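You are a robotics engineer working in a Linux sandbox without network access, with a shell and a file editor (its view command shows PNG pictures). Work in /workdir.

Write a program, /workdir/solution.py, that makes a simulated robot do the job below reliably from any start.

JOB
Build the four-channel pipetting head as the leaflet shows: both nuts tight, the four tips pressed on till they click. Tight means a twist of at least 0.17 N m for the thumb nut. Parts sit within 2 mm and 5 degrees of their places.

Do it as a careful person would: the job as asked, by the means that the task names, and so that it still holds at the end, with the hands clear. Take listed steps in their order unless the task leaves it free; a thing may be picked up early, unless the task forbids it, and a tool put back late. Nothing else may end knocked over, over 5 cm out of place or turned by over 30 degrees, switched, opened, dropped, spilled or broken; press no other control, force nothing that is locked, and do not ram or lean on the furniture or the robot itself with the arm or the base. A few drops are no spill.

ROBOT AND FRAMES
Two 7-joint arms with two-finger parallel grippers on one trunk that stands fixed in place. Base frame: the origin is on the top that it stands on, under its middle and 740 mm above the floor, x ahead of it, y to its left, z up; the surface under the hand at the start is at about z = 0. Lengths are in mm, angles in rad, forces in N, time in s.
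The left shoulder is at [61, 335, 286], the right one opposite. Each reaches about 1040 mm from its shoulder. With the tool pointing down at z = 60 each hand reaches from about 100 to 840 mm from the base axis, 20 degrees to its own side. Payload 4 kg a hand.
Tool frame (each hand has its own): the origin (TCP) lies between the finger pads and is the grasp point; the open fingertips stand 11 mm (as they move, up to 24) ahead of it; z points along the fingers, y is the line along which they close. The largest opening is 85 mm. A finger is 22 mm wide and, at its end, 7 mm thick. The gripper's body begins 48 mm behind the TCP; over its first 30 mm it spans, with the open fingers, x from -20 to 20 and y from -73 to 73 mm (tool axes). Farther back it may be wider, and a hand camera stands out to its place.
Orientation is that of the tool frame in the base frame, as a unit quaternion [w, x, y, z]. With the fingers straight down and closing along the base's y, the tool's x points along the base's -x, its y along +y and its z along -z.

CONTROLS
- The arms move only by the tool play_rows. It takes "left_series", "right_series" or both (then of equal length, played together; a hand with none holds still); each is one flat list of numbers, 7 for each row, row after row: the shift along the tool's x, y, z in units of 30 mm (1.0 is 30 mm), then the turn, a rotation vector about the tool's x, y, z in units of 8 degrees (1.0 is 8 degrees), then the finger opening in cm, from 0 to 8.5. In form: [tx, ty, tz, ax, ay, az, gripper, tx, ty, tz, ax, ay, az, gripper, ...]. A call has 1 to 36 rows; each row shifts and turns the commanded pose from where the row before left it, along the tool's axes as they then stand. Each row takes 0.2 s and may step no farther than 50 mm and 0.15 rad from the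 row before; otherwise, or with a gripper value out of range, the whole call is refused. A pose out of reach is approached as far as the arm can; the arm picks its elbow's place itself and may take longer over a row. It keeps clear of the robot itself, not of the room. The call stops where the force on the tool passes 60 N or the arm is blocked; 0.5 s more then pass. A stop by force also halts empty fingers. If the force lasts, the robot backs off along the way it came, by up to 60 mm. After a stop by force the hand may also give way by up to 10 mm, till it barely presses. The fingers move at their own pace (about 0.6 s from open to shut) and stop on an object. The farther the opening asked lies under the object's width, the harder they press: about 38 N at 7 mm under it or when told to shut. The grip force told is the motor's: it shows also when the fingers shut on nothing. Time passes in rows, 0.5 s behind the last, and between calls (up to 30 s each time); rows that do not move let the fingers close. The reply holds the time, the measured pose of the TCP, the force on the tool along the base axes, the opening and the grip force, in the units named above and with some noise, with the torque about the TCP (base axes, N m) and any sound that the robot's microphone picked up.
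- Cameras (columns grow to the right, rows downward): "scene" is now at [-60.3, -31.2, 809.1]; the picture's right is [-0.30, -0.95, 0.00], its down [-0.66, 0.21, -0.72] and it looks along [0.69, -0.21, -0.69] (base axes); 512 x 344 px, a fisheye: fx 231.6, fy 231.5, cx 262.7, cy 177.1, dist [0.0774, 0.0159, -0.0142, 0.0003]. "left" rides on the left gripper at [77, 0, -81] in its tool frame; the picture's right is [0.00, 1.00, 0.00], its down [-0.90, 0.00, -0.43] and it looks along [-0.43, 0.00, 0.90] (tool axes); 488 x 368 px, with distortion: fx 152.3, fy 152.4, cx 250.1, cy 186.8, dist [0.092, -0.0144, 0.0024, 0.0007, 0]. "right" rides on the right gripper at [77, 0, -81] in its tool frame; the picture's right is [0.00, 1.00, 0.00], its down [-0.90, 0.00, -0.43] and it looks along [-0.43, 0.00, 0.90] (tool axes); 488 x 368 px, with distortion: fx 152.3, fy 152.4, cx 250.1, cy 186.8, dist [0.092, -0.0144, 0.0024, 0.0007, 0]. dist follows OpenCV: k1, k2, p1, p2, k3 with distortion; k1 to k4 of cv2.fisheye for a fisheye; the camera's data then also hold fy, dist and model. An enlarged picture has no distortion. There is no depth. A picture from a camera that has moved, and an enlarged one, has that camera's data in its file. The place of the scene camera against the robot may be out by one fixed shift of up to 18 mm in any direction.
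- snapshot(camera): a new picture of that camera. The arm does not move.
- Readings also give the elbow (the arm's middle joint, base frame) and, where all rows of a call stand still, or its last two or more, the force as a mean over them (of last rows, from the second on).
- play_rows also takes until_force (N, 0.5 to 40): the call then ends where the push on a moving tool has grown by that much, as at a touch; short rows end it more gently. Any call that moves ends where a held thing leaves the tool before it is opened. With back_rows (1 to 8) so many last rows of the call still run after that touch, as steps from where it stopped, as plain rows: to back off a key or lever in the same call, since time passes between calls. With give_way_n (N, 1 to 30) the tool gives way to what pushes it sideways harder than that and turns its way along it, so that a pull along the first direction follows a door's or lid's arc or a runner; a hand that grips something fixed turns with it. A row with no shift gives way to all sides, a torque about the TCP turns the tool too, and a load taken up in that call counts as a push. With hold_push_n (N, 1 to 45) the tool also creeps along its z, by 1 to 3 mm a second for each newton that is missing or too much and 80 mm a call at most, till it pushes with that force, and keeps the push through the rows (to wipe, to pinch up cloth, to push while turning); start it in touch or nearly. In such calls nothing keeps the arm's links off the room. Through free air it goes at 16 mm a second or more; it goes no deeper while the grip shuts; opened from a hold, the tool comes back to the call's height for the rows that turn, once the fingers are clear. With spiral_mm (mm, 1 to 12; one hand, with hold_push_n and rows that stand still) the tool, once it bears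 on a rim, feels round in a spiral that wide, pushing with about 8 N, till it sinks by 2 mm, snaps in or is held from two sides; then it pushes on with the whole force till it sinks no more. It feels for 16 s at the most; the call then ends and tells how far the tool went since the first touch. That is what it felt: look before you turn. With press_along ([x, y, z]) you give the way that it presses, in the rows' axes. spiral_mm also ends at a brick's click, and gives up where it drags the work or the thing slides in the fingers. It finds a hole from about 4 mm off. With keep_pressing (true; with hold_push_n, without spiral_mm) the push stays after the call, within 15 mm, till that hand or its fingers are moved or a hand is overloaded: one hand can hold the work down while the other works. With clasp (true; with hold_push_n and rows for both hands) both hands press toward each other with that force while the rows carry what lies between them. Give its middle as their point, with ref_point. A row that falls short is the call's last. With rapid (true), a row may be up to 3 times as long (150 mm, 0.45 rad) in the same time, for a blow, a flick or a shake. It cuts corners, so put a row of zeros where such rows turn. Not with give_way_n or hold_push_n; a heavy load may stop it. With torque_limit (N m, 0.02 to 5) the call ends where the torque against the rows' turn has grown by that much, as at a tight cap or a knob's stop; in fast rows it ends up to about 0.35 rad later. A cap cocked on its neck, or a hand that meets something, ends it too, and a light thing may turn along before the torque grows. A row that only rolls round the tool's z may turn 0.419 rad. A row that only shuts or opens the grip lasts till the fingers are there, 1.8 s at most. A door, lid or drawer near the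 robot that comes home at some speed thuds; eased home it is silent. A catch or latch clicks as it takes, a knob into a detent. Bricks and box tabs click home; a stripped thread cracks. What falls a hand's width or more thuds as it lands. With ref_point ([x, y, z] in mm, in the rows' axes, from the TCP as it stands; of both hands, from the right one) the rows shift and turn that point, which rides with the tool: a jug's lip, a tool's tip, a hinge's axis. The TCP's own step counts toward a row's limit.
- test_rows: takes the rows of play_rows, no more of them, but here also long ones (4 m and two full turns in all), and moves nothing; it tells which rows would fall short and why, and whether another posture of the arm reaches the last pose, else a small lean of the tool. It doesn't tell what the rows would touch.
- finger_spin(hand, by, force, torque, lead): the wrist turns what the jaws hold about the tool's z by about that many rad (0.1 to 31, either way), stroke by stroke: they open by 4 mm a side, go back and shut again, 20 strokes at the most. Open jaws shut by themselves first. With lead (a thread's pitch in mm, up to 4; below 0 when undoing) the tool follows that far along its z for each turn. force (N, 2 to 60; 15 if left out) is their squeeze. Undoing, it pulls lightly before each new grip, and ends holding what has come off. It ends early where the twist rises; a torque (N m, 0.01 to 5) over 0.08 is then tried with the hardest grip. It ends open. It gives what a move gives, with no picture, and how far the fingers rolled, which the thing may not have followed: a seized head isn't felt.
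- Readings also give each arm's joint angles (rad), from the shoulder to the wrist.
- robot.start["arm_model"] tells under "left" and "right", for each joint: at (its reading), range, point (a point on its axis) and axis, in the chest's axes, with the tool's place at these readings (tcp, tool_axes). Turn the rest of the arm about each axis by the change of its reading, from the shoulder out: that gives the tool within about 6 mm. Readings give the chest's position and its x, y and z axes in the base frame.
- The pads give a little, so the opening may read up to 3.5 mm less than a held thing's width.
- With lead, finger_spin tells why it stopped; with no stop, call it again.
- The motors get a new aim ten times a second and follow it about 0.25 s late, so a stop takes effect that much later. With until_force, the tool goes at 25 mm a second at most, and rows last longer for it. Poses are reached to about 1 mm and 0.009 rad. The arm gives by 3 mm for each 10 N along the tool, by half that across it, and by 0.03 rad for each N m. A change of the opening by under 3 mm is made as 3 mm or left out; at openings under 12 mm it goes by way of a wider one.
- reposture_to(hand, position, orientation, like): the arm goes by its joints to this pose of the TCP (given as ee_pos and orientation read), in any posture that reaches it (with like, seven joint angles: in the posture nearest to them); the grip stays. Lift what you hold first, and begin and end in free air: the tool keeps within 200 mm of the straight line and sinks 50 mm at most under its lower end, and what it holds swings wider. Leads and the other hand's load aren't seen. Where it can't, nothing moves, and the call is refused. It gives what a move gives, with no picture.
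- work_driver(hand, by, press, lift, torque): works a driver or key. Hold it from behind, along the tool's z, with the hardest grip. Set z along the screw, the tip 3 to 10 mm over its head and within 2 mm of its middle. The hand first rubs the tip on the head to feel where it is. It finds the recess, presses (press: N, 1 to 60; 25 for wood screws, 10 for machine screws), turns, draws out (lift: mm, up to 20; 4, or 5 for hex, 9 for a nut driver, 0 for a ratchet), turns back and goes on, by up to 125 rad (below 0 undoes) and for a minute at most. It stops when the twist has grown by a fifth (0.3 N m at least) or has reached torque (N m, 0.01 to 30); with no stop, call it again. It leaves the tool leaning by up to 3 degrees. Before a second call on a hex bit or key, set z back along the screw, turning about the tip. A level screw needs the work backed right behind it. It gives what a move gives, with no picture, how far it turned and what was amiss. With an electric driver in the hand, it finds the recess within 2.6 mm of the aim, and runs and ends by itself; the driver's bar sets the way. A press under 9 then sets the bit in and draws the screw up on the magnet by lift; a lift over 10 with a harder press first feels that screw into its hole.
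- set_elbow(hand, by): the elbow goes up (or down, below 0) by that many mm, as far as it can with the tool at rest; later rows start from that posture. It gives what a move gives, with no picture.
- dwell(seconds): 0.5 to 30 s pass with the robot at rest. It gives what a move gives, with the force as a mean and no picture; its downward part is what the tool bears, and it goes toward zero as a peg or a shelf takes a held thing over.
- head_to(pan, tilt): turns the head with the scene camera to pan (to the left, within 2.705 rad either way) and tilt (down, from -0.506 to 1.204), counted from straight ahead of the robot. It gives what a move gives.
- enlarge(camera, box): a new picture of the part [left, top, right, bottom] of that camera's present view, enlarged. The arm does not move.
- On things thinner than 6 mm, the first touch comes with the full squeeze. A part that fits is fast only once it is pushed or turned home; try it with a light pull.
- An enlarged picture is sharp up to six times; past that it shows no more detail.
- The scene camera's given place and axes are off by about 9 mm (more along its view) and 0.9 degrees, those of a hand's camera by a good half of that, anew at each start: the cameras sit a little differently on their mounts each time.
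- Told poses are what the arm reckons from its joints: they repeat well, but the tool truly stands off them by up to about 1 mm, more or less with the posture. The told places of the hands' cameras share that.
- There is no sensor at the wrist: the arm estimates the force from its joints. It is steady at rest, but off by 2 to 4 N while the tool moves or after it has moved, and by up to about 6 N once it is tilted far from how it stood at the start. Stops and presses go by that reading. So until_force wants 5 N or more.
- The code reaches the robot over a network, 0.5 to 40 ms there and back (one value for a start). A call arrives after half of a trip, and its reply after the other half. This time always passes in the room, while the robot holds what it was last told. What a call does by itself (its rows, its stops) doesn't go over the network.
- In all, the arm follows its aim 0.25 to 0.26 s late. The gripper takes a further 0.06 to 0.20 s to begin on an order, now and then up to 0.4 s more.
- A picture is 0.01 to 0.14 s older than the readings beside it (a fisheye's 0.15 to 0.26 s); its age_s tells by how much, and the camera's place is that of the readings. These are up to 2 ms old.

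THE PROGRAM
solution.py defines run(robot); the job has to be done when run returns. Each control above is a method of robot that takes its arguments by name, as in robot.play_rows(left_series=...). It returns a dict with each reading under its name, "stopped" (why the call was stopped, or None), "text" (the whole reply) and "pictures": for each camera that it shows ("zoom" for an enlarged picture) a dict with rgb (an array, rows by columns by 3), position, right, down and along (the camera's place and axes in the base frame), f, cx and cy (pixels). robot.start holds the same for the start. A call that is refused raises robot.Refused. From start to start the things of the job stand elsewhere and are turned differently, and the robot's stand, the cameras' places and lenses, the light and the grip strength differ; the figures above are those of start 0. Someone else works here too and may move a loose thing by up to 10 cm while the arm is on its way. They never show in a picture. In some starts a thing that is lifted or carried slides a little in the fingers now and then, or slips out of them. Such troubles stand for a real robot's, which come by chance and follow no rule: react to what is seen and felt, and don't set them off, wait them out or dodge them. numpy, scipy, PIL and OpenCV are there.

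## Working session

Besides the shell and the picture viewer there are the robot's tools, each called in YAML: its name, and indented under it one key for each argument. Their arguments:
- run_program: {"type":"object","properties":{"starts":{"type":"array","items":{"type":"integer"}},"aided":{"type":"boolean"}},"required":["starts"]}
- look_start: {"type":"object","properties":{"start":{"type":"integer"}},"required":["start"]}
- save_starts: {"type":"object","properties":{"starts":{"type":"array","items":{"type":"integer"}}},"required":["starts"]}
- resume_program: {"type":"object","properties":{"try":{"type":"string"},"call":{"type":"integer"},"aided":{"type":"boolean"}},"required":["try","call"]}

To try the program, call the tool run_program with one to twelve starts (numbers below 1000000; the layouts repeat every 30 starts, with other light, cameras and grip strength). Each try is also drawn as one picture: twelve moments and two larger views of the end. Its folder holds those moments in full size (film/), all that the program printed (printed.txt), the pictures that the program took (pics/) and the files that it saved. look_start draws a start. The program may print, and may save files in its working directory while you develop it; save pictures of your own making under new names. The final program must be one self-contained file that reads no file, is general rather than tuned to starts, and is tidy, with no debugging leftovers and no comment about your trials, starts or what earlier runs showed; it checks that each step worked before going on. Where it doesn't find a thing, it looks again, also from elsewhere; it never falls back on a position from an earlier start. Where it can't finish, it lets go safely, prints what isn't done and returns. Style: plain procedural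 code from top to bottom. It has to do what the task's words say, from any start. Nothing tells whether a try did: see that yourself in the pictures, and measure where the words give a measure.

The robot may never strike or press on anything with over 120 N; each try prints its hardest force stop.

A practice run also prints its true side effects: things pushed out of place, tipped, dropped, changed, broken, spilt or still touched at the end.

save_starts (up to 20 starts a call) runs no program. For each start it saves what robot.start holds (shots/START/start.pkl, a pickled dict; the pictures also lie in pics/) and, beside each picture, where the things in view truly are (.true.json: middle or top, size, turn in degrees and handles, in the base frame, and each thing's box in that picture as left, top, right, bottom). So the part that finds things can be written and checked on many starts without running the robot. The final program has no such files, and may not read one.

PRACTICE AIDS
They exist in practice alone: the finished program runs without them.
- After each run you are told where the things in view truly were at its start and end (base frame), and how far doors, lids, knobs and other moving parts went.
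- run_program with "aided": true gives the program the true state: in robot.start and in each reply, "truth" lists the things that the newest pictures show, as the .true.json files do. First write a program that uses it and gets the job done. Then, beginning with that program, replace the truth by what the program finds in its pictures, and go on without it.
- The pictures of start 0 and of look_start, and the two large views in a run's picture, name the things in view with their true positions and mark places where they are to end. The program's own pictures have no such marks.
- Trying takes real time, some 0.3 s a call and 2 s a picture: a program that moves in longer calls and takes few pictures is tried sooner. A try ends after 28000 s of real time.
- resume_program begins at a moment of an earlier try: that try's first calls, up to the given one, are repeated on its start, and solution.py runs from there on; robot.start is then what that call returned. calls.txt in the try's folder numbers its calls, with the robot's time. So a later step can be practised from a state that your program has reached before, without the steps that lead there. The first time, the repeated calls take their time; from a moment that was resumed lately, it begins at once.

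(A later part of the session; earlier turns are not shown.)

```bash
cd /workdir && cat src/d_survey.py src/e_plan.py
```

```text
# ---------------------------------------------------------------- finding the things

def find_flat(job, view, kind, centre, reach, height=0.0, free=SLIDE_AND_TURN):
    """The best match of a flat thing, turned any way, as (score, pose)."""
    poses = [frame((centre[0], centre[1], height), (0, 0, yaw)) for yaw in np.arange(0, np.pi, 0.07)]
    rough = search(job, [view], kind, poses, reach, 20, pitch=7.0)
    near = [search(job, [view], kind, [pose @ spin(yaw) for yaw in (-0.03, 0, 0.03)], 9, pitch=1.5)[0] for _, pose in rough]
    return best_of(fit(job, [view], kind, pose, free) for _, pose in best_first(near)[:4])


def hide_known(job, view, things):
    for thing in things + [link for hand in HANDS if hand != view.camera for link in arm_links(job, hand)]:
        hide(job, view, thing)


def find_surroundings(job, view):
    """Notes the leaflet behind the head and the walls round the table."""
    base = things_of(job, "base")[0].pose
    hide_known(job, view, job.things)
    poses = [base @ frame((0, 220, 4), (0, 0, yaw)) @ frame(turn=(np.pi / 3, 0, 0)) for yaw in np.arange(-0.3, 0.31, 0.03)]
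    score, pose = best_of(fit(job, [view], "leaflet", pose, SLIDE_AND_TURN, (9, 6, 4, 2))
                          for _, pose in search(job, [view], "leaflet", poses, 220, 4, pitch=6.0))
    if score < 0.2:
        raise Trouble("the leaflet is not to be seen")
    hide(job, view, add_thing(job, "leaflet", pose))
    for turn in (0, np.pi / 2, -np.pi / 2):
        poses = [base @ spin(turn + yaw) @ frame((0, 560, 0)) for yaw in np.arange(-0.12, 0.121, 0.01)]
        pose = search(job, [view], "wall", poses, 200, axes=[poses[12][:3, 1]], pitch=4.0)[0][1]
        face = apply(pose, body_points("wall"))
        if sample(job, view, "wall", 3.0, face).sum() > 0.5 * sample(job, view, "open", 3.0, face).sum() + 1:
            hide(job, view, add_thing(job, "wall", pose))


def attitudes(kind, middle, fallen):
    """The ways in which a round part may rest, all with their middle at one point. A long one only leans after a fall."""
    squat = kind in FALLS_BACK
    turns = [(0, 0)] + [(np.pi, 0)] * (kind == "nut")
    turns += [(LYING_TILT.get(kind, np.pi / 2), yaw)
              for yaw in np.arange(0, np.pi if kind == "ring" else 2 * np.pi, np.pi / (6 if squat else 14))]
    turns += [(tilt, yaw) for tilt in ((0.5, 1.0) if squat else (0.25, 0.6, 1.1, 2.05) if fallen else ())
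              for yaw in np.arange(0, 2 * np.pi, np.pi / (4 if squat else 4 + 8 * np.sin(tilt)))]
    return [frame(middle, (0, 0, yaw)) @ frame(turn=(0, tilt, 0)) @ frame(-height_of(kind) / 2 * UP) for tilt, yaw in turns]


def likely_poses(job, view, kind, poses, reach, count):
    """The best few of these rough poses of a round part, each shifted within reach and turned a little about the upright."""
    found = []
    for _, pose in search(job, [view], kind, poses, reach, 2 * count):
        middle = middle_of(kind, pose)
        found += search(job, [view], kind, [frame(middle, yaw * UP) @ shifted(pose, -middle) for yaw in (0, -0.08, 0.08)], 4,
                        pitch=max(1.0, pixel_size(job, view, middle)))
    return [pose for _, pose in best_first(found)[:count]]


def support_under(job, point):
    """The height of the highest flat support at a point."""
    return max(top for thing in job.things if thing.kind in SUPPORTS for x, y, length, width, _, _, top in thing.solids
               if np.all(np.abs(apply(inverse(thing.pose), point)[:2] - [x, y]) < [length, width]))


def resting(job, view, kind, pose, floor=None):
    """The pose moved along the line of sight till the part rests on what is under it."""
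    middle, lowest = middle_of(kind, pose), lowest_point(kind, pose)
    pixel, rise = project(job, view, middle), middle[2] - lowest[2]
    if floor is None:
        floor = support_under(job, point_seen(job, view, pixel, rise + 4) + lowest - middle)
    return shifted(pose, point_seen(job, view, pixel, rise + floor) - middle)


def is_unchanged(job, points):
    """Whether the scene camera has just shown that nothing new lies at these points."""
    return job.unchanged is not None and sample(job, job.unchanged, "open", 1.0, points).mean() > 0.3


def corners_in(job, view):
    """The points at which edges of several directions meet: those of small things, rather than of long sides."""
    blur = 3.0 / pixel_size(job, view, point_seen(job, view, np.array(view.hidden.shape[::-1]) / 2, 0))
    edges = picture_map(job, view, "edges", 1.0)
    mixed = cv2.GaussianBlur(size_of(edges), (0, 0), blur) - size_of(cv2.GaussianBlur(edges, (0, 0), blur))
    peaks = (mixed == cv2.dilate(mixed, np.ones((int(8 * blur),) * 2, np.uint8))) & (mixed > np.median(mixed) + 0.07)
    points = [point_seen(job, view, pixel, 10) for pixel in np.argwhere(peaks)[np.argsort(-mixed[peaks]), ::-1]]
    return [point for point in points if not is_unchanged(job, point)][:120]


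def likeliness(job, view, kind, pose):
    """A round part's score, less for the rarer attitudes. A long one that has fallen must also show its ends."""
    if has_fallen(kind, pose):
        return scores(job, [view], kind, pose, balance=1.0)[0] - 0.05 * (abs(tilt_of(pose) - np.pi / 2) > 0.2)
    return scores(job, [view], kind, pose)[0] - 0.04 * (tilt_of(pose) > 0.1)


def round_candidates(job, view, kind, points):
    """Likely poses of a round part around the points, as (score, pose)."""
    found, reach = [], 8 + height_of(kind) / 2.5
    for middle in points:
        if sample(job, view, kind, 3.0, middle + 5 * AROUND).max() > 0.5:
            poses = [resting(job, view, kind, pose, 0) for pose in attitudes(kind, middle, job.unchanged is not None)]
            ray = unit(middle - camera_pose(job, view)[:3, 3])
            askew = [pose for pose in poses[1:] if kind in FALLS_BACK or abs(pose[:3, 2] @ ray) < 0.9]
            rough = likely_poses(job, view, kind, askew, reach, 3) + [search(job, [view], kind, poses[:1], reach)[0][1]]
            fits = [fit(job, [view], kind, resting(job, view, kind, pose), SLIDE_AND_TURN if tilt_of(pose) > 0.1 else SLIDE)
                    for pose in rough]
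            found.append(best_of((likeliness(job, view, kind, pose), pose) for _, pose in fits))
    return found


def missing(job):
    counts = {"rack": 2, **{kind: len(places) for kind, places in PLACES.items()}}
    return [kind for kind, count in counts.items() if len(things_of(job, kind)) < count]


def is_free(job, kind, pose):
    """Whether a thing could be there: over the table and not within something else."""
    over_table = np.all(np.abs(apply(inverse(things_of(job, "base")[0].pose), pose[:3, 3])[:2]) < TABLE_REACH)
    others = [thing for thing in job.things if thing.kind != "rack" or kind not in IN_RACK]
    return over_table and gaps(others, pose[None], part_balls(kind, np.eye(4)) * [1, 1, 1, 0]).min() > -2.5


def take_best(job, view, candidates, least):
    """Notes the best of the (score, kind, pose), as far as things are missing and nothing else explains them.
    A place counts for less each time that a closer look has shown nothing there."""
    for score, kind, pose in best_first((score - 0.1 * sum(size_of(middle_of(kind, pose) - place) < 30 for place in job.empty),
                                         kind, pose) for score, kind, pose in candidates):
        if (kind in missing(job) and min(score, scores(job, [view], kind, pose)[0]) > least and is_free(job, kind, pose)
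                and not is_unchanged(job, apply(pose, part_balls(kind, np.eye(4))[:, :3]))):
            hide(job, view, add_thing(job, kind, pose, view.camera))


def find_missing(job, view):
    """Looks in a picture for all the things that are not accounted for."""
    hide_known(job, view, job.things)
    centre = point_seen(job, view, np.array(view.hidden.shape[::-1]) / 2, 0)
    reach = 520 if view.camera == "scene" else 130
    for kind in [kind for kind in PLATE_HOLES if kind in missing(job)]:
        score, pose = find_flat(job, view, kind, centre, reach, ON_STAND)
        take_best(job, view, [(score, kind, pose)], 0.4)
    plates = things_of(job, "guide") + things_of(job, "clamp")
    if len(plates) == 2 and not things_of(job, "stand") and size_of(plates[0].pose[:3, 3] - plates[1].pose[:3, 3]) < 70:
        add_thing(job, "stand", shifted(plates[0].pose, (plates[1].pose - plates[0].pose)[:3, 3] / 2 - ON_STAND * UP), view.camera)
    base = things_of(job, "base")[0].pose
    for around in apply(base, [(-280, 0, 0), (280, 0, 0)]) if view.camera == "scene" else [centre]:
        if "rack" in missing(job):
            score, pose = find_flat(job, view, "rack", around, min(reach, 240))
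            take_best(job, view, [(score, "rack", pose)], 0.42)
    stored = [(kind, rack.pose @ frame((x, y, foot))) for kind, foot in IN_RACK.items() if kind in missing(job)
              for rack in things_of(job, "rack") for x, y in RACK_PLACES]
    take_best(job, view, [(score, kind, pose) for kind, place in stored
                          for score, pose in search(job, [view], kind, [place], 2.5)], 0.3)
    least = 0.45 if job.unchanged is None or "cylinder" in missing(job) else 0.3
    for kinds in (("ring", "nut", "tip"), ("cylinder", "piston")):
        points = corners_in(job, view)
        take_best(job, view, [(score, kind, pose) for kind in kinds if kind in missing(job)
                              for score, pose in round_candidates(job, view, kind, points)], least)


# ---------------------------------------------------------------- choosing grips and places
# A hold is a part's pose in the tool frame. A goal is (cost, pose of the part).

def hold_at(kind, lean, pad, height):
    """The hold in which the part's axis, leaning between the pads, meets a point (x, z) of them at this height."""
    return frame((pad[0], 0, pad[1]), (0, lean, 0)) @ frame(turn=(np.pi, 0, 0)) @ frame(-height * UP)


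def lean_of(hold):
    return np.arctan2(-hold[0, 2], -hold[2, 2])


@lru_cache(None)
def holds(kind, cramped):
    """The ways to hold a part, as (cost, hold), the plainest and firmest first. A cramped part may also be held
    nearer to its ends and by the pads' very corners."""
    width, low, high, heights = GRIP[kind]
    leans, asides, depths = (0, 0.25, 0.5, 0.8, 1.05, 1.3, 1.57, 2.1, 2.35), (0, -4, 4, -7, 7), (2, 3.2, 5, 8, 12)
    alongs, found = (0,), []
    if cramped and kind in PROFILE:
        low, high = (0, 50) if kind == "tip" else (low, high)
        leans, asides, depths = (*np.arange(0, 1.09, 0.09), *leans[5:]), range(-8, 9, 2), (2,)
        heights = np.linspace(low + 4, high - 1.5, 3 if kind in FALLS_BACK else 6)
    elif cramped:
        leans, depths, alongs = leans[:3], (1, 2, 3.2), range(-90, 91, 10)
    for lean, height, aside, depth, along in product(np.unique([leans, np.negative(leans)]), heights, asides, depths, alongs):
        hold = hold_at(kind, lean, (aside, fingertip(width) - depth), height)
        line = apply(hold, np.outer(np.linspace(low, high, 60), UP))
        contact = (high - low) * np.mean((np.abs(line[:, 0]) < 11) & (line[:, 2] > -13) & (line[:, 2] < fingertip(width)))
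        if contact > (3.0 if cramped else 4.5):
            cost = 1.6 * abs(lean) + 0.08 * abs(aside) + 3 * max(0, 1 - contact / min(high - low, 22)) + abs(along) / 40
            found.append((cost, hold @ frame((along, 0, 0))))
    return sorted(found, key=lambda entry: entry[0])


def hardship(hand, poses, opening, things, moves=((0, 0),)):
    """The cost of each tool pose, together with the poses so many mm (back, up) from it; endless where one is barred."""
    costs = np.where(tilt_of(poses) > np.pi - 1.1, 0.0, np.inf)
    for back, up in moves:
        left = np.flatnonzero(np.isfinite(costs))
        if len(left):
            moved = shifted(poses[left], up * UP - back * poses[left, :3, 2])
            strains, gap = strain(hand, moved), gaps(things, moved, gripper_balls(opening))
            cost = 2 * strains ** 2 / len(moves) + np.exp(-gap / 4).sum(axis=0) * (0.3 if back or up else 1)
            costs[left] += np.where((strains < 0.97) & (gap.min(axis=0) > 0.7), cost, np.inf)
    return costs


def tool_poses(job, hand, kind, hold, goals, things):
    """The tool poses at which a part in this hold is at one of the goals, as (cost, pose), the easiest first."""
    grips = np.array([spin(angle) @ inverse(hold) for angle in np.arange(0, 6.28, np.pi / (16 if kind in PROFILE else 1))])
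    poses = np.concatenate([pose @ grips for _, pose in goals])
    costs = np.repeat([cost for cost, _ in goals], len(grips)) + hardship(
        hand, poses, GRIP[kind][0] + SPARE, things, ((0, 0), (20, 0), (HOVER, 0), (0, 20), (0, 50), (HOVER, 50)))
    poses, costs = poses[np.isfinite(costs)], costs[np.isfinite(costs)]
    if len(poses):
        sight = np.column_stack([np.linspace((9, 0, -2), (60, 0, -50 - HOVER), 9), np.full(9, 3)])
        costs += 0.6 * (gaps(things, poses, sight).min(axis=0) < 0)
        costs += 0.1 * size_of(poses[:, :3, 0] - job.aim[hand][:3, 0])
    return [(costs[index], poses[index]) for index in np.argsort(costs)]


def seat_of(base, kind, place):
    return base @ frame((place, 0, SEAT[kind]))


def free_spots(job, kind, things):
    """A few places on the bare table that have room for a part and are easy to reach."""
    base = things_of(job, "base")[0].pose
    spots = apply(base, [(x, y, 0) for x in range(-450, 451, 25) for y in range(-250, 251, 25)])
    room = room_at([thing for thing in things if thing.kind != "table"], spots + 12 * UP, 120.0)
    needed = 45 if kind in PROFILE else 105
    spots, room = spots[room > needed], room[room > needed]
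    costs = [min(strain(hand, tool_pose(hand, spot + 30 * UP, 0)) for hand in HANDS) for spot in spots]
    costs += size_of(spots - base[:3, 3]) / 300 + np.maximum(0, 200 - spots[:, 0]) / 100 - room / 70
    chosen = []
    while len(chosen) < 5 and np.isfinite(costs).any():
        chosen.append(spots[costs.argmin()])
        costs[size_of(spots - chosen[-1]) < 100] = np.inf
    return chosen


def standing_goals(kind, spots):
    """Poses in which a part stands on the table, or from which a squat one falls onto its foot."""
    ways = [(0, spin(yaw)) for yaw in ((0,) if kind in PROFILE else (0, 1, 2))]
    if kind in ("ring", "nut"):
        ways += [(drop / 2, frame(drop * UP)) for drop in (3, 7)]
        ways += [(2, frame(5.5 * UP, yaw * UP) @ frame(turn=(0, FALLS_BACK[kind], 0))) for yaw in np.arange(8) * np.pi / 4]
    if kind == "ring":
        ways += [(cost, way @ frame(height_of(kind) * UP, (np.pi, 0, 0))) for cost, way in ways]
    return [(cost, shifted(way, spot)) for spot in spots for cost, way in ways]


def lying_goals(job, kind, spots, things):
    """Poses in which a part lies on the table so that a leaning hand can take it, to stand it up."""
    goals = []
    for spot, yaw in product(spots, np.arange(8) * np.pi / 4):
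        pose = frame(spot + (SOLIDS[kind][0][4] + 1) * UP, (0, 0, yaw)) @ frame(turn=(0, np.pi / 2, 0))
        pose = pose @ frame(-height_of(kind) / 2 * UP)
        hold = hold_at(kind, -0.8, (7, fingertip(GRIP[kind][0]) - 2), GRIP[kind][3][0])
        costs = [cost for hand in HANDS for cost, _ in tool_poses(job, hand, kind, hold, [(0, pose)], things)]
        goals += [(2 * min(costs), pose)] if costs else []
    return sorted(goals, key=lambda goal: goal[0])[:12]


def plans_for(job, thing, goals, most_lean, cramped=False):
    """Ways to take a thing up that let the hand put it at one of the goals, the cheapest first."""
    things, plans = [other for other in job.things if other is not thing], []
    for effort, hold in holds(thing.kind, cramped):
        if plans and effort + 1.2 > min(plan.cost for plan in plans):
            break
        for hand in HANDS if goals and abs(lean_of(hold)) < most_lean else ():
            grasps = tool_poses(job, hand, thing.kind, hold, [(0, thing.pose)], things)
            grasps = [(cost, pose) for cost, pose in grasps
                      if not any(np.abs((pose - barred)[:3] / [1, 1, 1, 60]).max() < 0.3 for barred in job.barred[hand])]
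            for put_cost, _ in tool_poses(job, hand, thing.kind, hold, goals, things)[:1] if grasps else ():
                cost = effort + grasps[0][0] + 0.5 * put_cost - 0.4 * (thing.seen_by == hand)
                plans.append(SimpleNamespace(cost=cost, hand=hand, grasp=grasps[0][1], goals=goals))
    return sorted(plans, key=lambda plan: plan.cost)


def best_plan(job, thing, seat=None):
    """Straight to its seat, if one is given and that can be done; else to stand it on a free spot, or to lay it there."""
    kind, things = thing.kind, [other for other in job.things if other is not thing]
    plans = plans_for(job, thing, [(0, seat)], MOST_LEAN) if seat is not None and tilt_of(thing.pose) < 0.1 else []
    direct = bool(plans)
    spots = [] if direct else free_spots(job, kind, things)
    for cramped in (False, True):
        plans = plans or plans_for(job, thing, standing_goals(kind, spots), np.pi if kind == "ring" else 1.1, cramped)
        if not plans and kind in PROFILE and tilt_of(thing.pose) > 0.5:
            plans = plans_for(job, thing, lying_goals(job, kind, spots, things), np.pi, cramped)
    return SimpleNamespace(**vars(plans[0]), thing=thing, direct=direct) if plans else None


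def go_to_easiest(job, choices, rest=3):
    """Takes a hand to the cheapest of the (cost, hand, pose) that it can get to, and tells which hand."""
    for cost, hand, pose in sorted(choices, key=lambda choice: choice[0])[:8]:
        path = np.isfinite(cost) and route(job, hand, pose)
        if path:
            move(job, hand, path, rest)
            return hand
    raise Trouble("no hand can get there")


def hover_over(job, point, distance):
    """Takes whichever hand has the easiest clear view of a place to where its camera is so far off, and tells which."""
    ways = [-UP] + [(slant * np.cos(yaw), slant * np.sin(yaw), -1) for slant in (0.3, 0.7) for yaw in np.arange(8) * np.pi / 4]
    choices = []
    for hand in HANDS:
        eye = job.mount[hand][:3, 3]
        poses = np.array([tool_pose(hand, point, roll, way) @ frame(-eye - distance * UP)
                          for way in ways for roll in (-1.4, -0.7, 0, 0.7, 1.4)])
        sight = np.column_stack([eye + np.outer(np.linspace(0, distance - 100, 11), UP), np.linspace(5, distance / 7, 11)])
        costs = hardship(hand, poses, job.opening[hand], job.things) + 2 * (np.pi - tilt_of(poses)) ** 2
        costs += 2 * (gaps(job.things, poses, sight).min(axis=0) < 0) + size_of(poses[:, :3, 3] - job.aim[hand][:3, 3]) / 700
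        choices += [(cost, hand, pose) for cost, pose in zip(costs, poses)]
    return go_to_easiest(job, choices)


def pushes(job, thing):
    """Ways to slide a part toward more room with the shut fingers, as (cost, hand, start, shift), the best first."""
    kind, others, found = thing.kind, [other for other in job.things if other is not thing], []
    firm = [other for other in others if other.kind not in FALLS_BACK or not other.seen_by]
    axis = thing.pose[:3, 2 if kind in PROFILE else 0]
    end = 0 if kind in FALLS_BACK else 0.4 * height_of(kind) if kind in PROFILE else 70
    for along, yaw in product({-end, 0, end}, heading(axis) + np.arange(16) * np.pi / 8):
        point, way = middle_of(kind, thing.pose) + along * axis, np.array([np.cos(yaw), np.sin(yaw), 0])
        slid = gaps(firm, np.array([shifted(thing.pose, length * way + 2 * UP) for length in range(0, 70, 5)]),
                    part_balls(kind, np.eye(4))).min(axis=0)
        length = 5 * np.argmin([*(slid[1:] > min(-2, slid[0] - 1)), False])
        behind = point - np.outer(np.arange(10, 130, 2), way)
        behind = behind[np.argmax(room_at([thing], behind) > 16)]
        behind[2] = max(lowest_point(kind, thing.pose)[2], point[2] - 7, support_under(job, point)) + 2.5
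        starts = np.array([frame(behind + 11 * abs(lean) * UP, (yaw + turn) * UP) @ frame(turn=(0, np.pi + lean, 0))
                           @ frame(-fingertip(0) * UP) for turn in np.arange(4) * np.pi / 2 for lean in (0, -0.25, 0.25, -0.6, 0.6)])
        for hand, length in product(HANDS, {length, min(length, 25)}) if length >= 15 else ():
            room = room_at([other for other in others if other.kind != "table"], [point + length * way + 6 * UP], 100.0)[0]
            costs = hardship(hand, starts, 0.0, job.things, ((0, 0), (0, 20), (0, HOVER))) - room / 10 + 3 * (along != 0)
            for share in (0.25, 0.5, 0.75, 1) * np.isfinite(costs).any().item():
                costs += hardship(hand, shifted(starts, share * (length + 7) * way), 0.0, others, ((0, 0), (0, 25))) / 4
            found += [(cost, hand, start, (length + 7) * way) for cost, start in zip(costs, starts) if np.isfinite(cost)]
    return sorted(found, key=lambda push: push[0])
```

```bash
cd /workdir && cat src/f_handle.py
```

```text
# ---------------------------------------------------------------- handling the parts

def span_of(kind):
    """The width of a picture that shows a part and a little around it."""
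    return 250 if kind in PLATE_HOLES else 55 + height_of(kind)


def guesses(job, view, thing):
    """The poses of a thing, near the noted one, that match one picture best."""
    kind = thing.kind
    if kind in PLATE_HOLES:
        turned = [thing.pose @ spin(yaw) for yaw in np.arange(-0.09, 0.1, 0.03)]
        return [pose for _, pose in search(job, [view], kind, turned, 14, 4)]
    fallen = has_fallen(kind, thing.pose)
    poses = [resting(job, view, kind, pose) for pose in attitudes(kind, middle_of(kind, thing.pose), fallen)]
    return [search(job, [view], kind, [thing.pose], 12)[0][1], *likely_poses(job, view, kind, poses, 26 if fallen else 12, 4)]


def locate(job, views, thing):
    """The pose of a thing as two pictures show it, the second from nearer by, as (score, pose)."""
    kind, near, found = thing.kind, views[1], []
    for view, other in (views[::-1], views) if has_fallen(thing.kind, thing.pose) else (views[::-1],):
        for pose in guesses(job, view, thing):
            pose = fit(job, [view], kind, pose, SLIDE_AND_TURN, (8, 4))[1]
            ray = unit(middle_of(kind, pose) - camera_pose(job, view)[:3, 3])
            pose = search(job, [other], kind, [pose], 14, axes=[ray])[0][1]
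            found.append(fit(job, views, kind, pose, ANY_WAY, (8, 5, 3, 2, 2)))
    score, pose = best_of(found)
    pose = right_way_up(kind, pose)
    lowest, support = lowest_point(kind, pose)[2], support_under(job, pose[:3, 3])
    stored = ON_STAND if kind in PLATE_HOLES else IN_RACK.get(kind, 0) * (support > 0)
    floor = min(support, stored, key=lambda height: abs(height - lowest))
    if tilt_of(pose) < 0.3 and abs(floor - lowest) < 9:
        yaw = heading((thing.pose if kind in PROFILE else pose)[:2, 0])
        level = resting(job, near, kind, frame(middle_of(kind, pose) - height_of(kind) / 2 * UP, yaw * UP), floor)
        level = fit(job, views, kind, level, SLIDE if kind in PROFILE else SLIDE_AND_TURN, (8, 5, 3, 2))
        if level[0] > score - 0.08:
            return level
    return score * (lowest > -4), resting(job, near, kind, pose, floor) if abs(floor - lowest) < 3.5 else pose


def examine(job, thing, hand, hover):
    """Looks at a thing from aside and from the hovering pose and notes where it is."""
    middle, others = middle_of(thing.kind, thing.pose), [other for other in job.things if other is not thing]
    asides = np.array([hover @ frame(shift) for shift in product((-35, 0, 35), (-55, 0, 55), (-70, -35))])
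    eyes = (asides @ job.mount[hand])[:, :3, 3]
    parallax = size_of(unit(eyes - middle) - unit((hover @ job.mount[hand])[:3, 3] - middle))
    costs = hardship(hand, asides, job.opening[hand], job.things) + 8 * np.abs(parallax - 0.36) - asides[:, 2, 3] / 100
    costs += [room_at(others, np.linspace(middle, eye, 25)[2:]).min() < 7 for eye in eyes]
    choices = [(cost, hand, pose) for cost, pose in zip(costs, asides)]
    try:
        go_to_easiest(job, choices)
    except Trouble:
        travel(job, hand, hover)
        go_to_easiest(job, choices)
    views = [look_at(job, hand, middle, span_of(thing.kind) + 20)]
    travel(job, hand, hover)
    views.append(look_at(job, hand, middle, span_of(thing.kind)))
    score, pose = locate(job, views, thing)
    error = (middle_of(thing.kind, pose) - middle) * [1, 1, 0]
    as_expected = size_of(error) < 9 and abs(tilt_of(pose) - tilt_of(thing.pose)) < 0.2
    if score < (0.35 if has_fallen(thing.kind, pose) else 0.24 if as_expected else 0.38):
        doubt(job, thing)
        raise Trouble(f"the {NAME[thing.kind]} is not where it was")
    if thing.seen_by == "scene" and as_expected:
        for other in others:
            if other.seen_by == "scene" and size_of(other.pose[:3, 3] - middle) < 130:
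                other.pose = shifted(other.pose, error)
    thing.pose, thing.seen_by, thing.examined = pose, hand, True


def settled(kind, hold):
    """The hold once the pads have drawn the part into their middle plane."""
    height = np.clip(apply(inverse(hold), 12 * UP)[2], *GRIP[kind][1:3])
    return hold_at(kind, lean_of(hold), apply(hold, height * UP)[::2], height)


def is_gripping(job, hand, kind):
    return -4 < job.reading[hand + "_opening"] - GRIP[kind][0] < 2.5


def picture_of_held(job):
    """A picture of the held part, with the camera's place in the tool frame. The part slides up and down in it."""
    held = job.held
    view = look_at(job, held.hand, middle_of(held.kind, measured(job, held.hand) @ held.hold), span_of(held.kind))
    view.told, view.stress = inverse(measured(job, held.hand)) @ view.told, 3.0
    return view


def slid_hold(job, views, knocked):
    """The hold that the pictures show, if it is clearly another than the one noted; else None. A part that has
    only been carried can have slid downward; one that has knocked against something can also have turned."""
    kind, hold = job.held.kind, job.held.hold
    x, y, z = np.eye(3)
    down = unit(-measured(job, job.held.hand)[2, :3] * [1, 0, 1])
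    noted = search(job, views, kind, [hold], 0.9, axes=[x, y])[0][0]
    if knocked:
        poses = [frame(14 * z, lean * y) @ frame(-14 * z) @ hold for lean in np.arange(-0.6, 0.61, 0.05)]
        rough, free = search(job, views, kind, poses, 16, 6, axes=[z], pitch=0.7), twists([x, 0.5 * y, 3 * z], [0.1 * y])
    else:
        rough = search(job, views, kind, [shifted(hold, 8 * down)], 8, 3, axes=[down], pitch=0.5)
        free = twists([0.1 * x, 0.3 * y, 3 * down])
    score, seen = best_of(fit(job, views, kind, pose, free) for _, pose in rough)
    return settled(kind, seen) if score > max(0.3, 1.25 * noted) else None


def check_hold(job, knocked):
    """Checks that the part is still in the fingers and follows it if it has slid, once a second picture against
    another background agrees. Tells whether it has slid."""
    held = job.held
    if not is_gripping(job, held.hand, held.kind):
        raise Trouble(f"the {NAME[held.kind]} has slipped out")
    views, here = [picture_of_held(job)], job.aim[held.hand]
    if slid_hold(job, views, knocked) is None:
        return False
    go_to_easiest(job, [(0, held.hand, shifted(here @ frame((0, aside, 0)), 30 * UP)) for aside in (40, -40, 0)])
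    hold = slid_hold(job, views + [picture_of_held(job)], knocked)
    travel(job, held.hand, here)
    if hold is not None:
        held.hold = hold
    return hold is not None


def withdraw(job, hand, kind):
    """Opens the fingers and draws them back."""
    set_fingers(job, hand, GRIP[kind][0] + SPARE)
    job.held = None
    move(job, hand, swing(hand, job.aim[hand], job.aim[hand] @ frame(-HOVER * UP), 14.0), 3)


def grasp(job, thing, hand, pose):
    """Grips a thing at this pose of the tool and lifts it."""
    kind = thing.kind
    travel(job, hand, pose @ frame(-HOVER * UP), 0)
    arrived = feel_toward(job, hand, pose, 9, 4.0) < 3
    if arrived:
        set_fingers(job, hand, GRIP[kind][0] - 7)
    lose(job, thing)
    if not arrived or not is_gripping(job, hand, kind):
        job.barred[hand].append(pose)
        withdraw(job, hand, kind)
        raise Trouble(f"the fingers did not get round the {NAME[kind]}")
    job.held = SimpleNamespace(kind=kind, hand=hand, hold=settled(kind, inverse(measured(job, hand)) @ thing.pose))
    move(job, hand, swing(hand, job.aim[hand], shifted(job.aim[hand], 25 * UP), 8.0))


def pick_up(job, things, seat):
    """Takes up the handiest of the things and gives the plan that it was gripped for; None if none can be gripped."""
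    looked = None
    for _ in range(14):
        plans = []
        for thing in sorted(things, key=lambda thing: (thing is not looked, tilt_of(thing.pose) > 0.1)):
            plans += filter(None, [best_plan(job, thing, seat)])
            if plans and (plans[-1].cost < 3.5 or thing is looked):
                break
        if not plans:
            return None
        plan = min(plans, key=lambda plan: plan.cost)
        thing, hand, hover = plan.thing, plan.hand, plan.grasp @ frame(-HOVER * UP)
        job.opening[hand] = GRIP[thing.kind][0] + SPARE
        if not route(job, hand, hover, plan.grasp):
            job.barred[hand].append(plan.grasp)
        elif looked is thing and thing.seen_by == hand and size_of(hover[:3, 3] - job.aim[hand][:3, 3]) < 40:
            grasp(job, thing, hand, plan.grasp)
            return plan
        else:
            job.barred[hand].append(plan.grasp)  # It stays barred if the look goes wrong.
            examine(job, thing, hand, hover)
            job.barred[hand].pop()
            looked = thing
    return None


def carry_over(job, goals, height, knocked=False):
    """Carries the held part to this height over the easiest of the goals, and gives the pose it is to have there."""
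    held = job.held
    for _ in range(3):
        choices = tool_poses(job, held.hand, held.kind, held.hold, goals, job.things)[:24:3]
        pose = next((pose for _, pose in choices if route(job, held.hand, shifted(pose, height * UP), pose)), None)
        if pose is None:
            break
        goal = pose @ held.hold
        travel(job, held.hand, shifted(pose, height * UP))
        if not check_hold(job, knocked) or abs(lean_of(held.hold) - lean_of(inverse(pose) @ goal)) < 0.1:
            return goal
    raise Trouble(f"the {NAME[held.kind]} cannot be put there as it is held")


def set_down(job, goals):
    """Puts the held part down at one of the goals on the table."""
    held = job.held
    goal = carry_over(job, goals, 25)
    move(job, held.hand, steps(job.aim[held.hand], shifted(goal, 12 * UP) @ inverse(held.hold), 6.0))
    feel_toward(job, held.hand, shifted(goal, -0.7 * UP) @ inverse(held.hold), 8, 2.0)
    pose = right_way_up(held.kind, measured(job, held.hand) @ held.hold)
    if held.kind in FALLS_BACK and tilt_of(pose) < 0.8:
        pose = frame(pose[:3, 3])
    thing = add_thing(job, held.kind, shifted(pose, -lowest_point(held.kind, pose)[2] * UP), held.hand)
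    withdraw(job, held.hand, held.kind)
    if score_at(job, held.hand, held.kind, thing.pose, 5) < 0.3:
        lose(job, thing)


def nudge(job, thing):
    """Slides a part that no grip can reach a little way, to be looked for anew. Tells whether it could."""
    job.opening = dict.fromkeys(HANDS, 0.0)
    for _, hand, start, shift in pushes(job, thing)[:12]:
        if route(job, hand, shifted(start, HOVER * UP), start):
            travel(job, hand, shifted(start, HOVER * UP))
            if feel_toward(job, hand, start, 8) < 2:
                feel_toward(job, hand, shifted(start, shift), 12)
            lose(job, thing)
            move(job, hand, steps(job.aim[hand], shifted(job.aim[hand], HOVER * UP), 8.0))
            return True
    return False


def foot_height(job):
    return (measured(job, job.held.hand) @ job.held.hold)[2, 3]


def slide_in(job, seat):
    """Lowers the held part into its place; where it is stopped, it tries a little to each side in turn."""
    held = job.held
    hand, kind = held.hand, held.kind
    clear, above = height_of("base") + 12 - SEAT[kind], MOUTH[kind] + 10 - SEAT[kind]
    depth = SEAT[kind] + FIRST_TOUCH.get(kind, 0)
    step = 1.1 if kind == "piston" else 1.6
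    offsets = [(0, 0), (0, 0)] + [(ring * step, turn * np.pi / 3 + ring / 2) for ring in (1, 2) for turn in range(6)]
    for count, (radius, angle) in enumerate(offsets):
        if count % 3 == 1 or count == 0:
            goal = carry_over(job, [(0, seat)], clear, count > 0)
        pose = shifted(goal, radius * np.array([np.cos(angle), np.sin(angle), 0])) @ inverse(held.hold)
        move(job, hand, swing(hand, job.aim[hand], shifted(pose, above * UP), 20.0), 2)
        feel_toward(job, hand, shifted(pose, (FIRST_TOUCH.get(kind, 0) - 2.5) * UP), 9)
        if not is_gripping(job, hand, kind):
            raise Trouble(f"the {NAME[kind]} has slipped out")
        if foot_height(job) < depth + min(8, 0.6 * (MOUTH[kind] - depth)):
            if foot_height(job) > depth + 1.5:
                feel_toward(job, hand, shifted(pose, (FIRST_TOUCH.get(kind, 0) - 2.5) * UP), 12, 1.5)
            return
        move(job, hand, steps(job.aim[hand], shifted(job.aim[hand], (MOUTH[kind] + 10 - foot_height(job)) * UP), 6.0))
    raise Trouble(f"the {NAME[kind]} does not go in")


def press_till_click(job):
    hand = job.held.hand
    for force in (22, 32, 40):
        if "snap" not in job.reading["text"]:
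            feel_toward(job, hand, shifted(job.aim[hand], -14 * UP), force, 1.5)
    if "snap" not in job.reading["text"] and not 0 < SEAT["tip"] + 1.2 - foot_height(job) < 3:
        raise Trouble("the tip does not click")


def score_at(job, hand, kind, pose, reach):
    """How well a hand's camera shows a part within reach of a pose."""
    view = look_at(job, hand, middle_of(kind, pose), span_of(kind))
    return fit(job, [view], kind, search(job, [view], kind, [pose], reach)[0][1], twists(0.5 * np.eye(3)))[0]


def mount(job, place):
    """Puts the held part in its place, lets go of it and checks that it stays."""
    hand, kind = job.held.hand, job.held.kind
    seat = seat_of(job.base[hand], kind, place)
    slide_in(job, seat)
    if kind == "tip":
        press_till_click(job)
    thing = add_thing(job, kind, shifted(seat, FIRST_TOUCH["nut"] * UP * (kind == "nut")))
    withdraw(job, hand, kind)
    least = 0.17 if kind == "ring" else 0.27
    if score_at(job, hand, kind, thing.pose, 1.5) < least:
        travel(job, hand, shifted(job.aim[hand], 50 * UP) @ spin(-np.copysign(1.2, roll_of(hand, job.aim[hand]))))
        if score_at(job, hand, kind, thing.pose, 1.5) < least:
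            lose(job, thing)
            raise Trouble(f"the {NAME[kind]} is not in its place")


def wind_back(job, hand):
    """Turns the open hand about its axis to where the last joint has room for a whole stroke."""
    turn = -SIDE[hand] * job.reading[hand + "_joint angles"][6] - WOUND_BACK
    move(job, hand, [job.aim[hand] @ spin(share * turn) for share in np.linspace(0, 1, 3 + int(abs(turn) / 0.11))], 3)


def spin_nut(job, hand, angle, torque):
    """Turns the nut between the fingers by up to this angle. Tells whether the twist has risen to the torque."""
    wind_back(job, hand)
    job.reading = job.robot.finger_spin(hand=hand, by=angle, force=15, torque=torque, lead=THREAD_PITCH)
    job.aim[hand] = measured(job, hand)
    return "rose to the torque" in job.reading["text"]


def tighten(job, nut, place):
    """Runs a nut down its stud till the twist has risen, gives it a last hard turn and checks that it has come down."""
    for torque in (NUT_TORQUE, NUT_TORQUE, 0.18):
        starts = {hand: tool_pose(hand, apply(job.base[hand], (place, 0, nut.pose[2, 3] + 28)), WOUND_BACK) for hand in HANDS}
        job.opening = dict.fromkeys(HANDS, GRIP["nut"][0] + 8)
        hand = go_to_easiest(job, [(strain(hand, pose) + size_of(pose[:3, 3] - job.aim[hand][:3, 3]) / 1500, hand,
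                                    shifted(pose, 30 * UP)) for hand, pose in starts.items()], 0)
        feel_toward(job, hand, starts[hand], 9)
        tight = any(spin_nut(job, hand, 16, torque) for _ in range(4))
        if tight:
            spin_nut(job, hand, 0.6, LAST_TORQUE)
        withdraw(job, hand, "nut")
        wind_back(job, hand)
        seat = seat_of(job.base[hand], "nut", place)
        view = look_at(job, hand, middle_of("nut", seat), span_of("nut"))
        nut.pose = search(job, [view], "nut", [shifted(seat, 3 * UP)], 6, axes=[UP])[0][1]
        if tight and nut.pose[2, 3] < SEAT["nut"] + 2:
            return
    raise Trouble("the thumb nut does not come tight")


def leaning_tips(job, hand):
    """Looks at the row of tips from two sides and gives (seat, pose) for each that leans."""
    base, views, found = job.base[hand], [], []
    job.opening[hand] = 85.0
    for yaws in ((0.85, 0.85 - np.pi), (-0.85, np.pi - 0.85)):
        poses = [base @ spin(yaw) @ frame((33, 0, 250), (np.pi, 0, 0)) for yaw in yaws]
        go_to_easiest(job, [(strain(hand, pose), hand, pose) for pose in poses])
        views.append(look_at(job, hand, apply(base, 170 * UP), 150))
    free = [[*np.cross(turn, middle_of("tip", np.eye(4))), *turn] for turn in 0.05 * np.eye(3)[:2]] + twists(1.5 * np.eye(3))
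    for seat in [seat_of(base, "tip", place) for place in CHANNELS]:
        leans = [seat @ frame(turn=(x, y, 0)) for x, y in product(np.arange(-0.12, 0.121, 0.015), repeat=2)]
        pose = fit(job, views, "tip", best_of((scores(job, views, "tip", lean, blur=2.0)[0], lean) for lean in leans)[1], free)[1]
        found += [(seat, pose)] * bool(tilt_of(pose) > MOST_TILT)
    return found


def ease_upright(job, hand, seat, pose):
    """Takes a leaning tip near its point and brings it upright in ever smaller circles, since it springs back."""
    height, others = 62.0, [thing for thing in job.things if size_of(thing.pose[:3, 3] - seat[:3, 3]) > 9]
    upright = tool_poses(job, hand, "tip", hold_at("tip", 0, (0, fingertip(0) - 2), height), [(0, seat)], others)[0][1]
    lean = height * (pose[:3, 2] - UP)
    job.opening[hand] = GRIP["tip"][0] + SPARE
    travel(job, hand, shifted(upright, lean + HOVER * UP), 0)
    if feel_toward(job, hand, shifted(upright, lean), 9, 4.0) < 3:
        set_fingers(job, hand, 0.0)
        turns = heading(lean) + np.linspace(0, 6 * np.pi, 32)
        radii = np.linspace(6, 0, 32)
        play(job, hand, [shifted(upright, (r * np.cos(turn), r * np.sin(turn), 0)) for r, turn in zip(radii, turns)], 2)
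    withdraw(job, hand, "tip")


def line_up_the_tips(job):
    """A tip stays as it clicked, so each is measured, and set straight if it leans."""
    hand = min(HANDS, key=lambda hand: strain(hand, tool_pose(hand, apply(job.base[hand], 250 * UP), 0)) + is_parked(job, hand) / 2)
    for _ in range(3):
        leaning = leaning_tips(job, hand)
        if not leaning:
            return
        for seat, pose in leaning:
            ease_upright(job, hand, seat, pose)
    if leaning_tips(job, hand):
        raise Trouble("a tip still leans a little")
```

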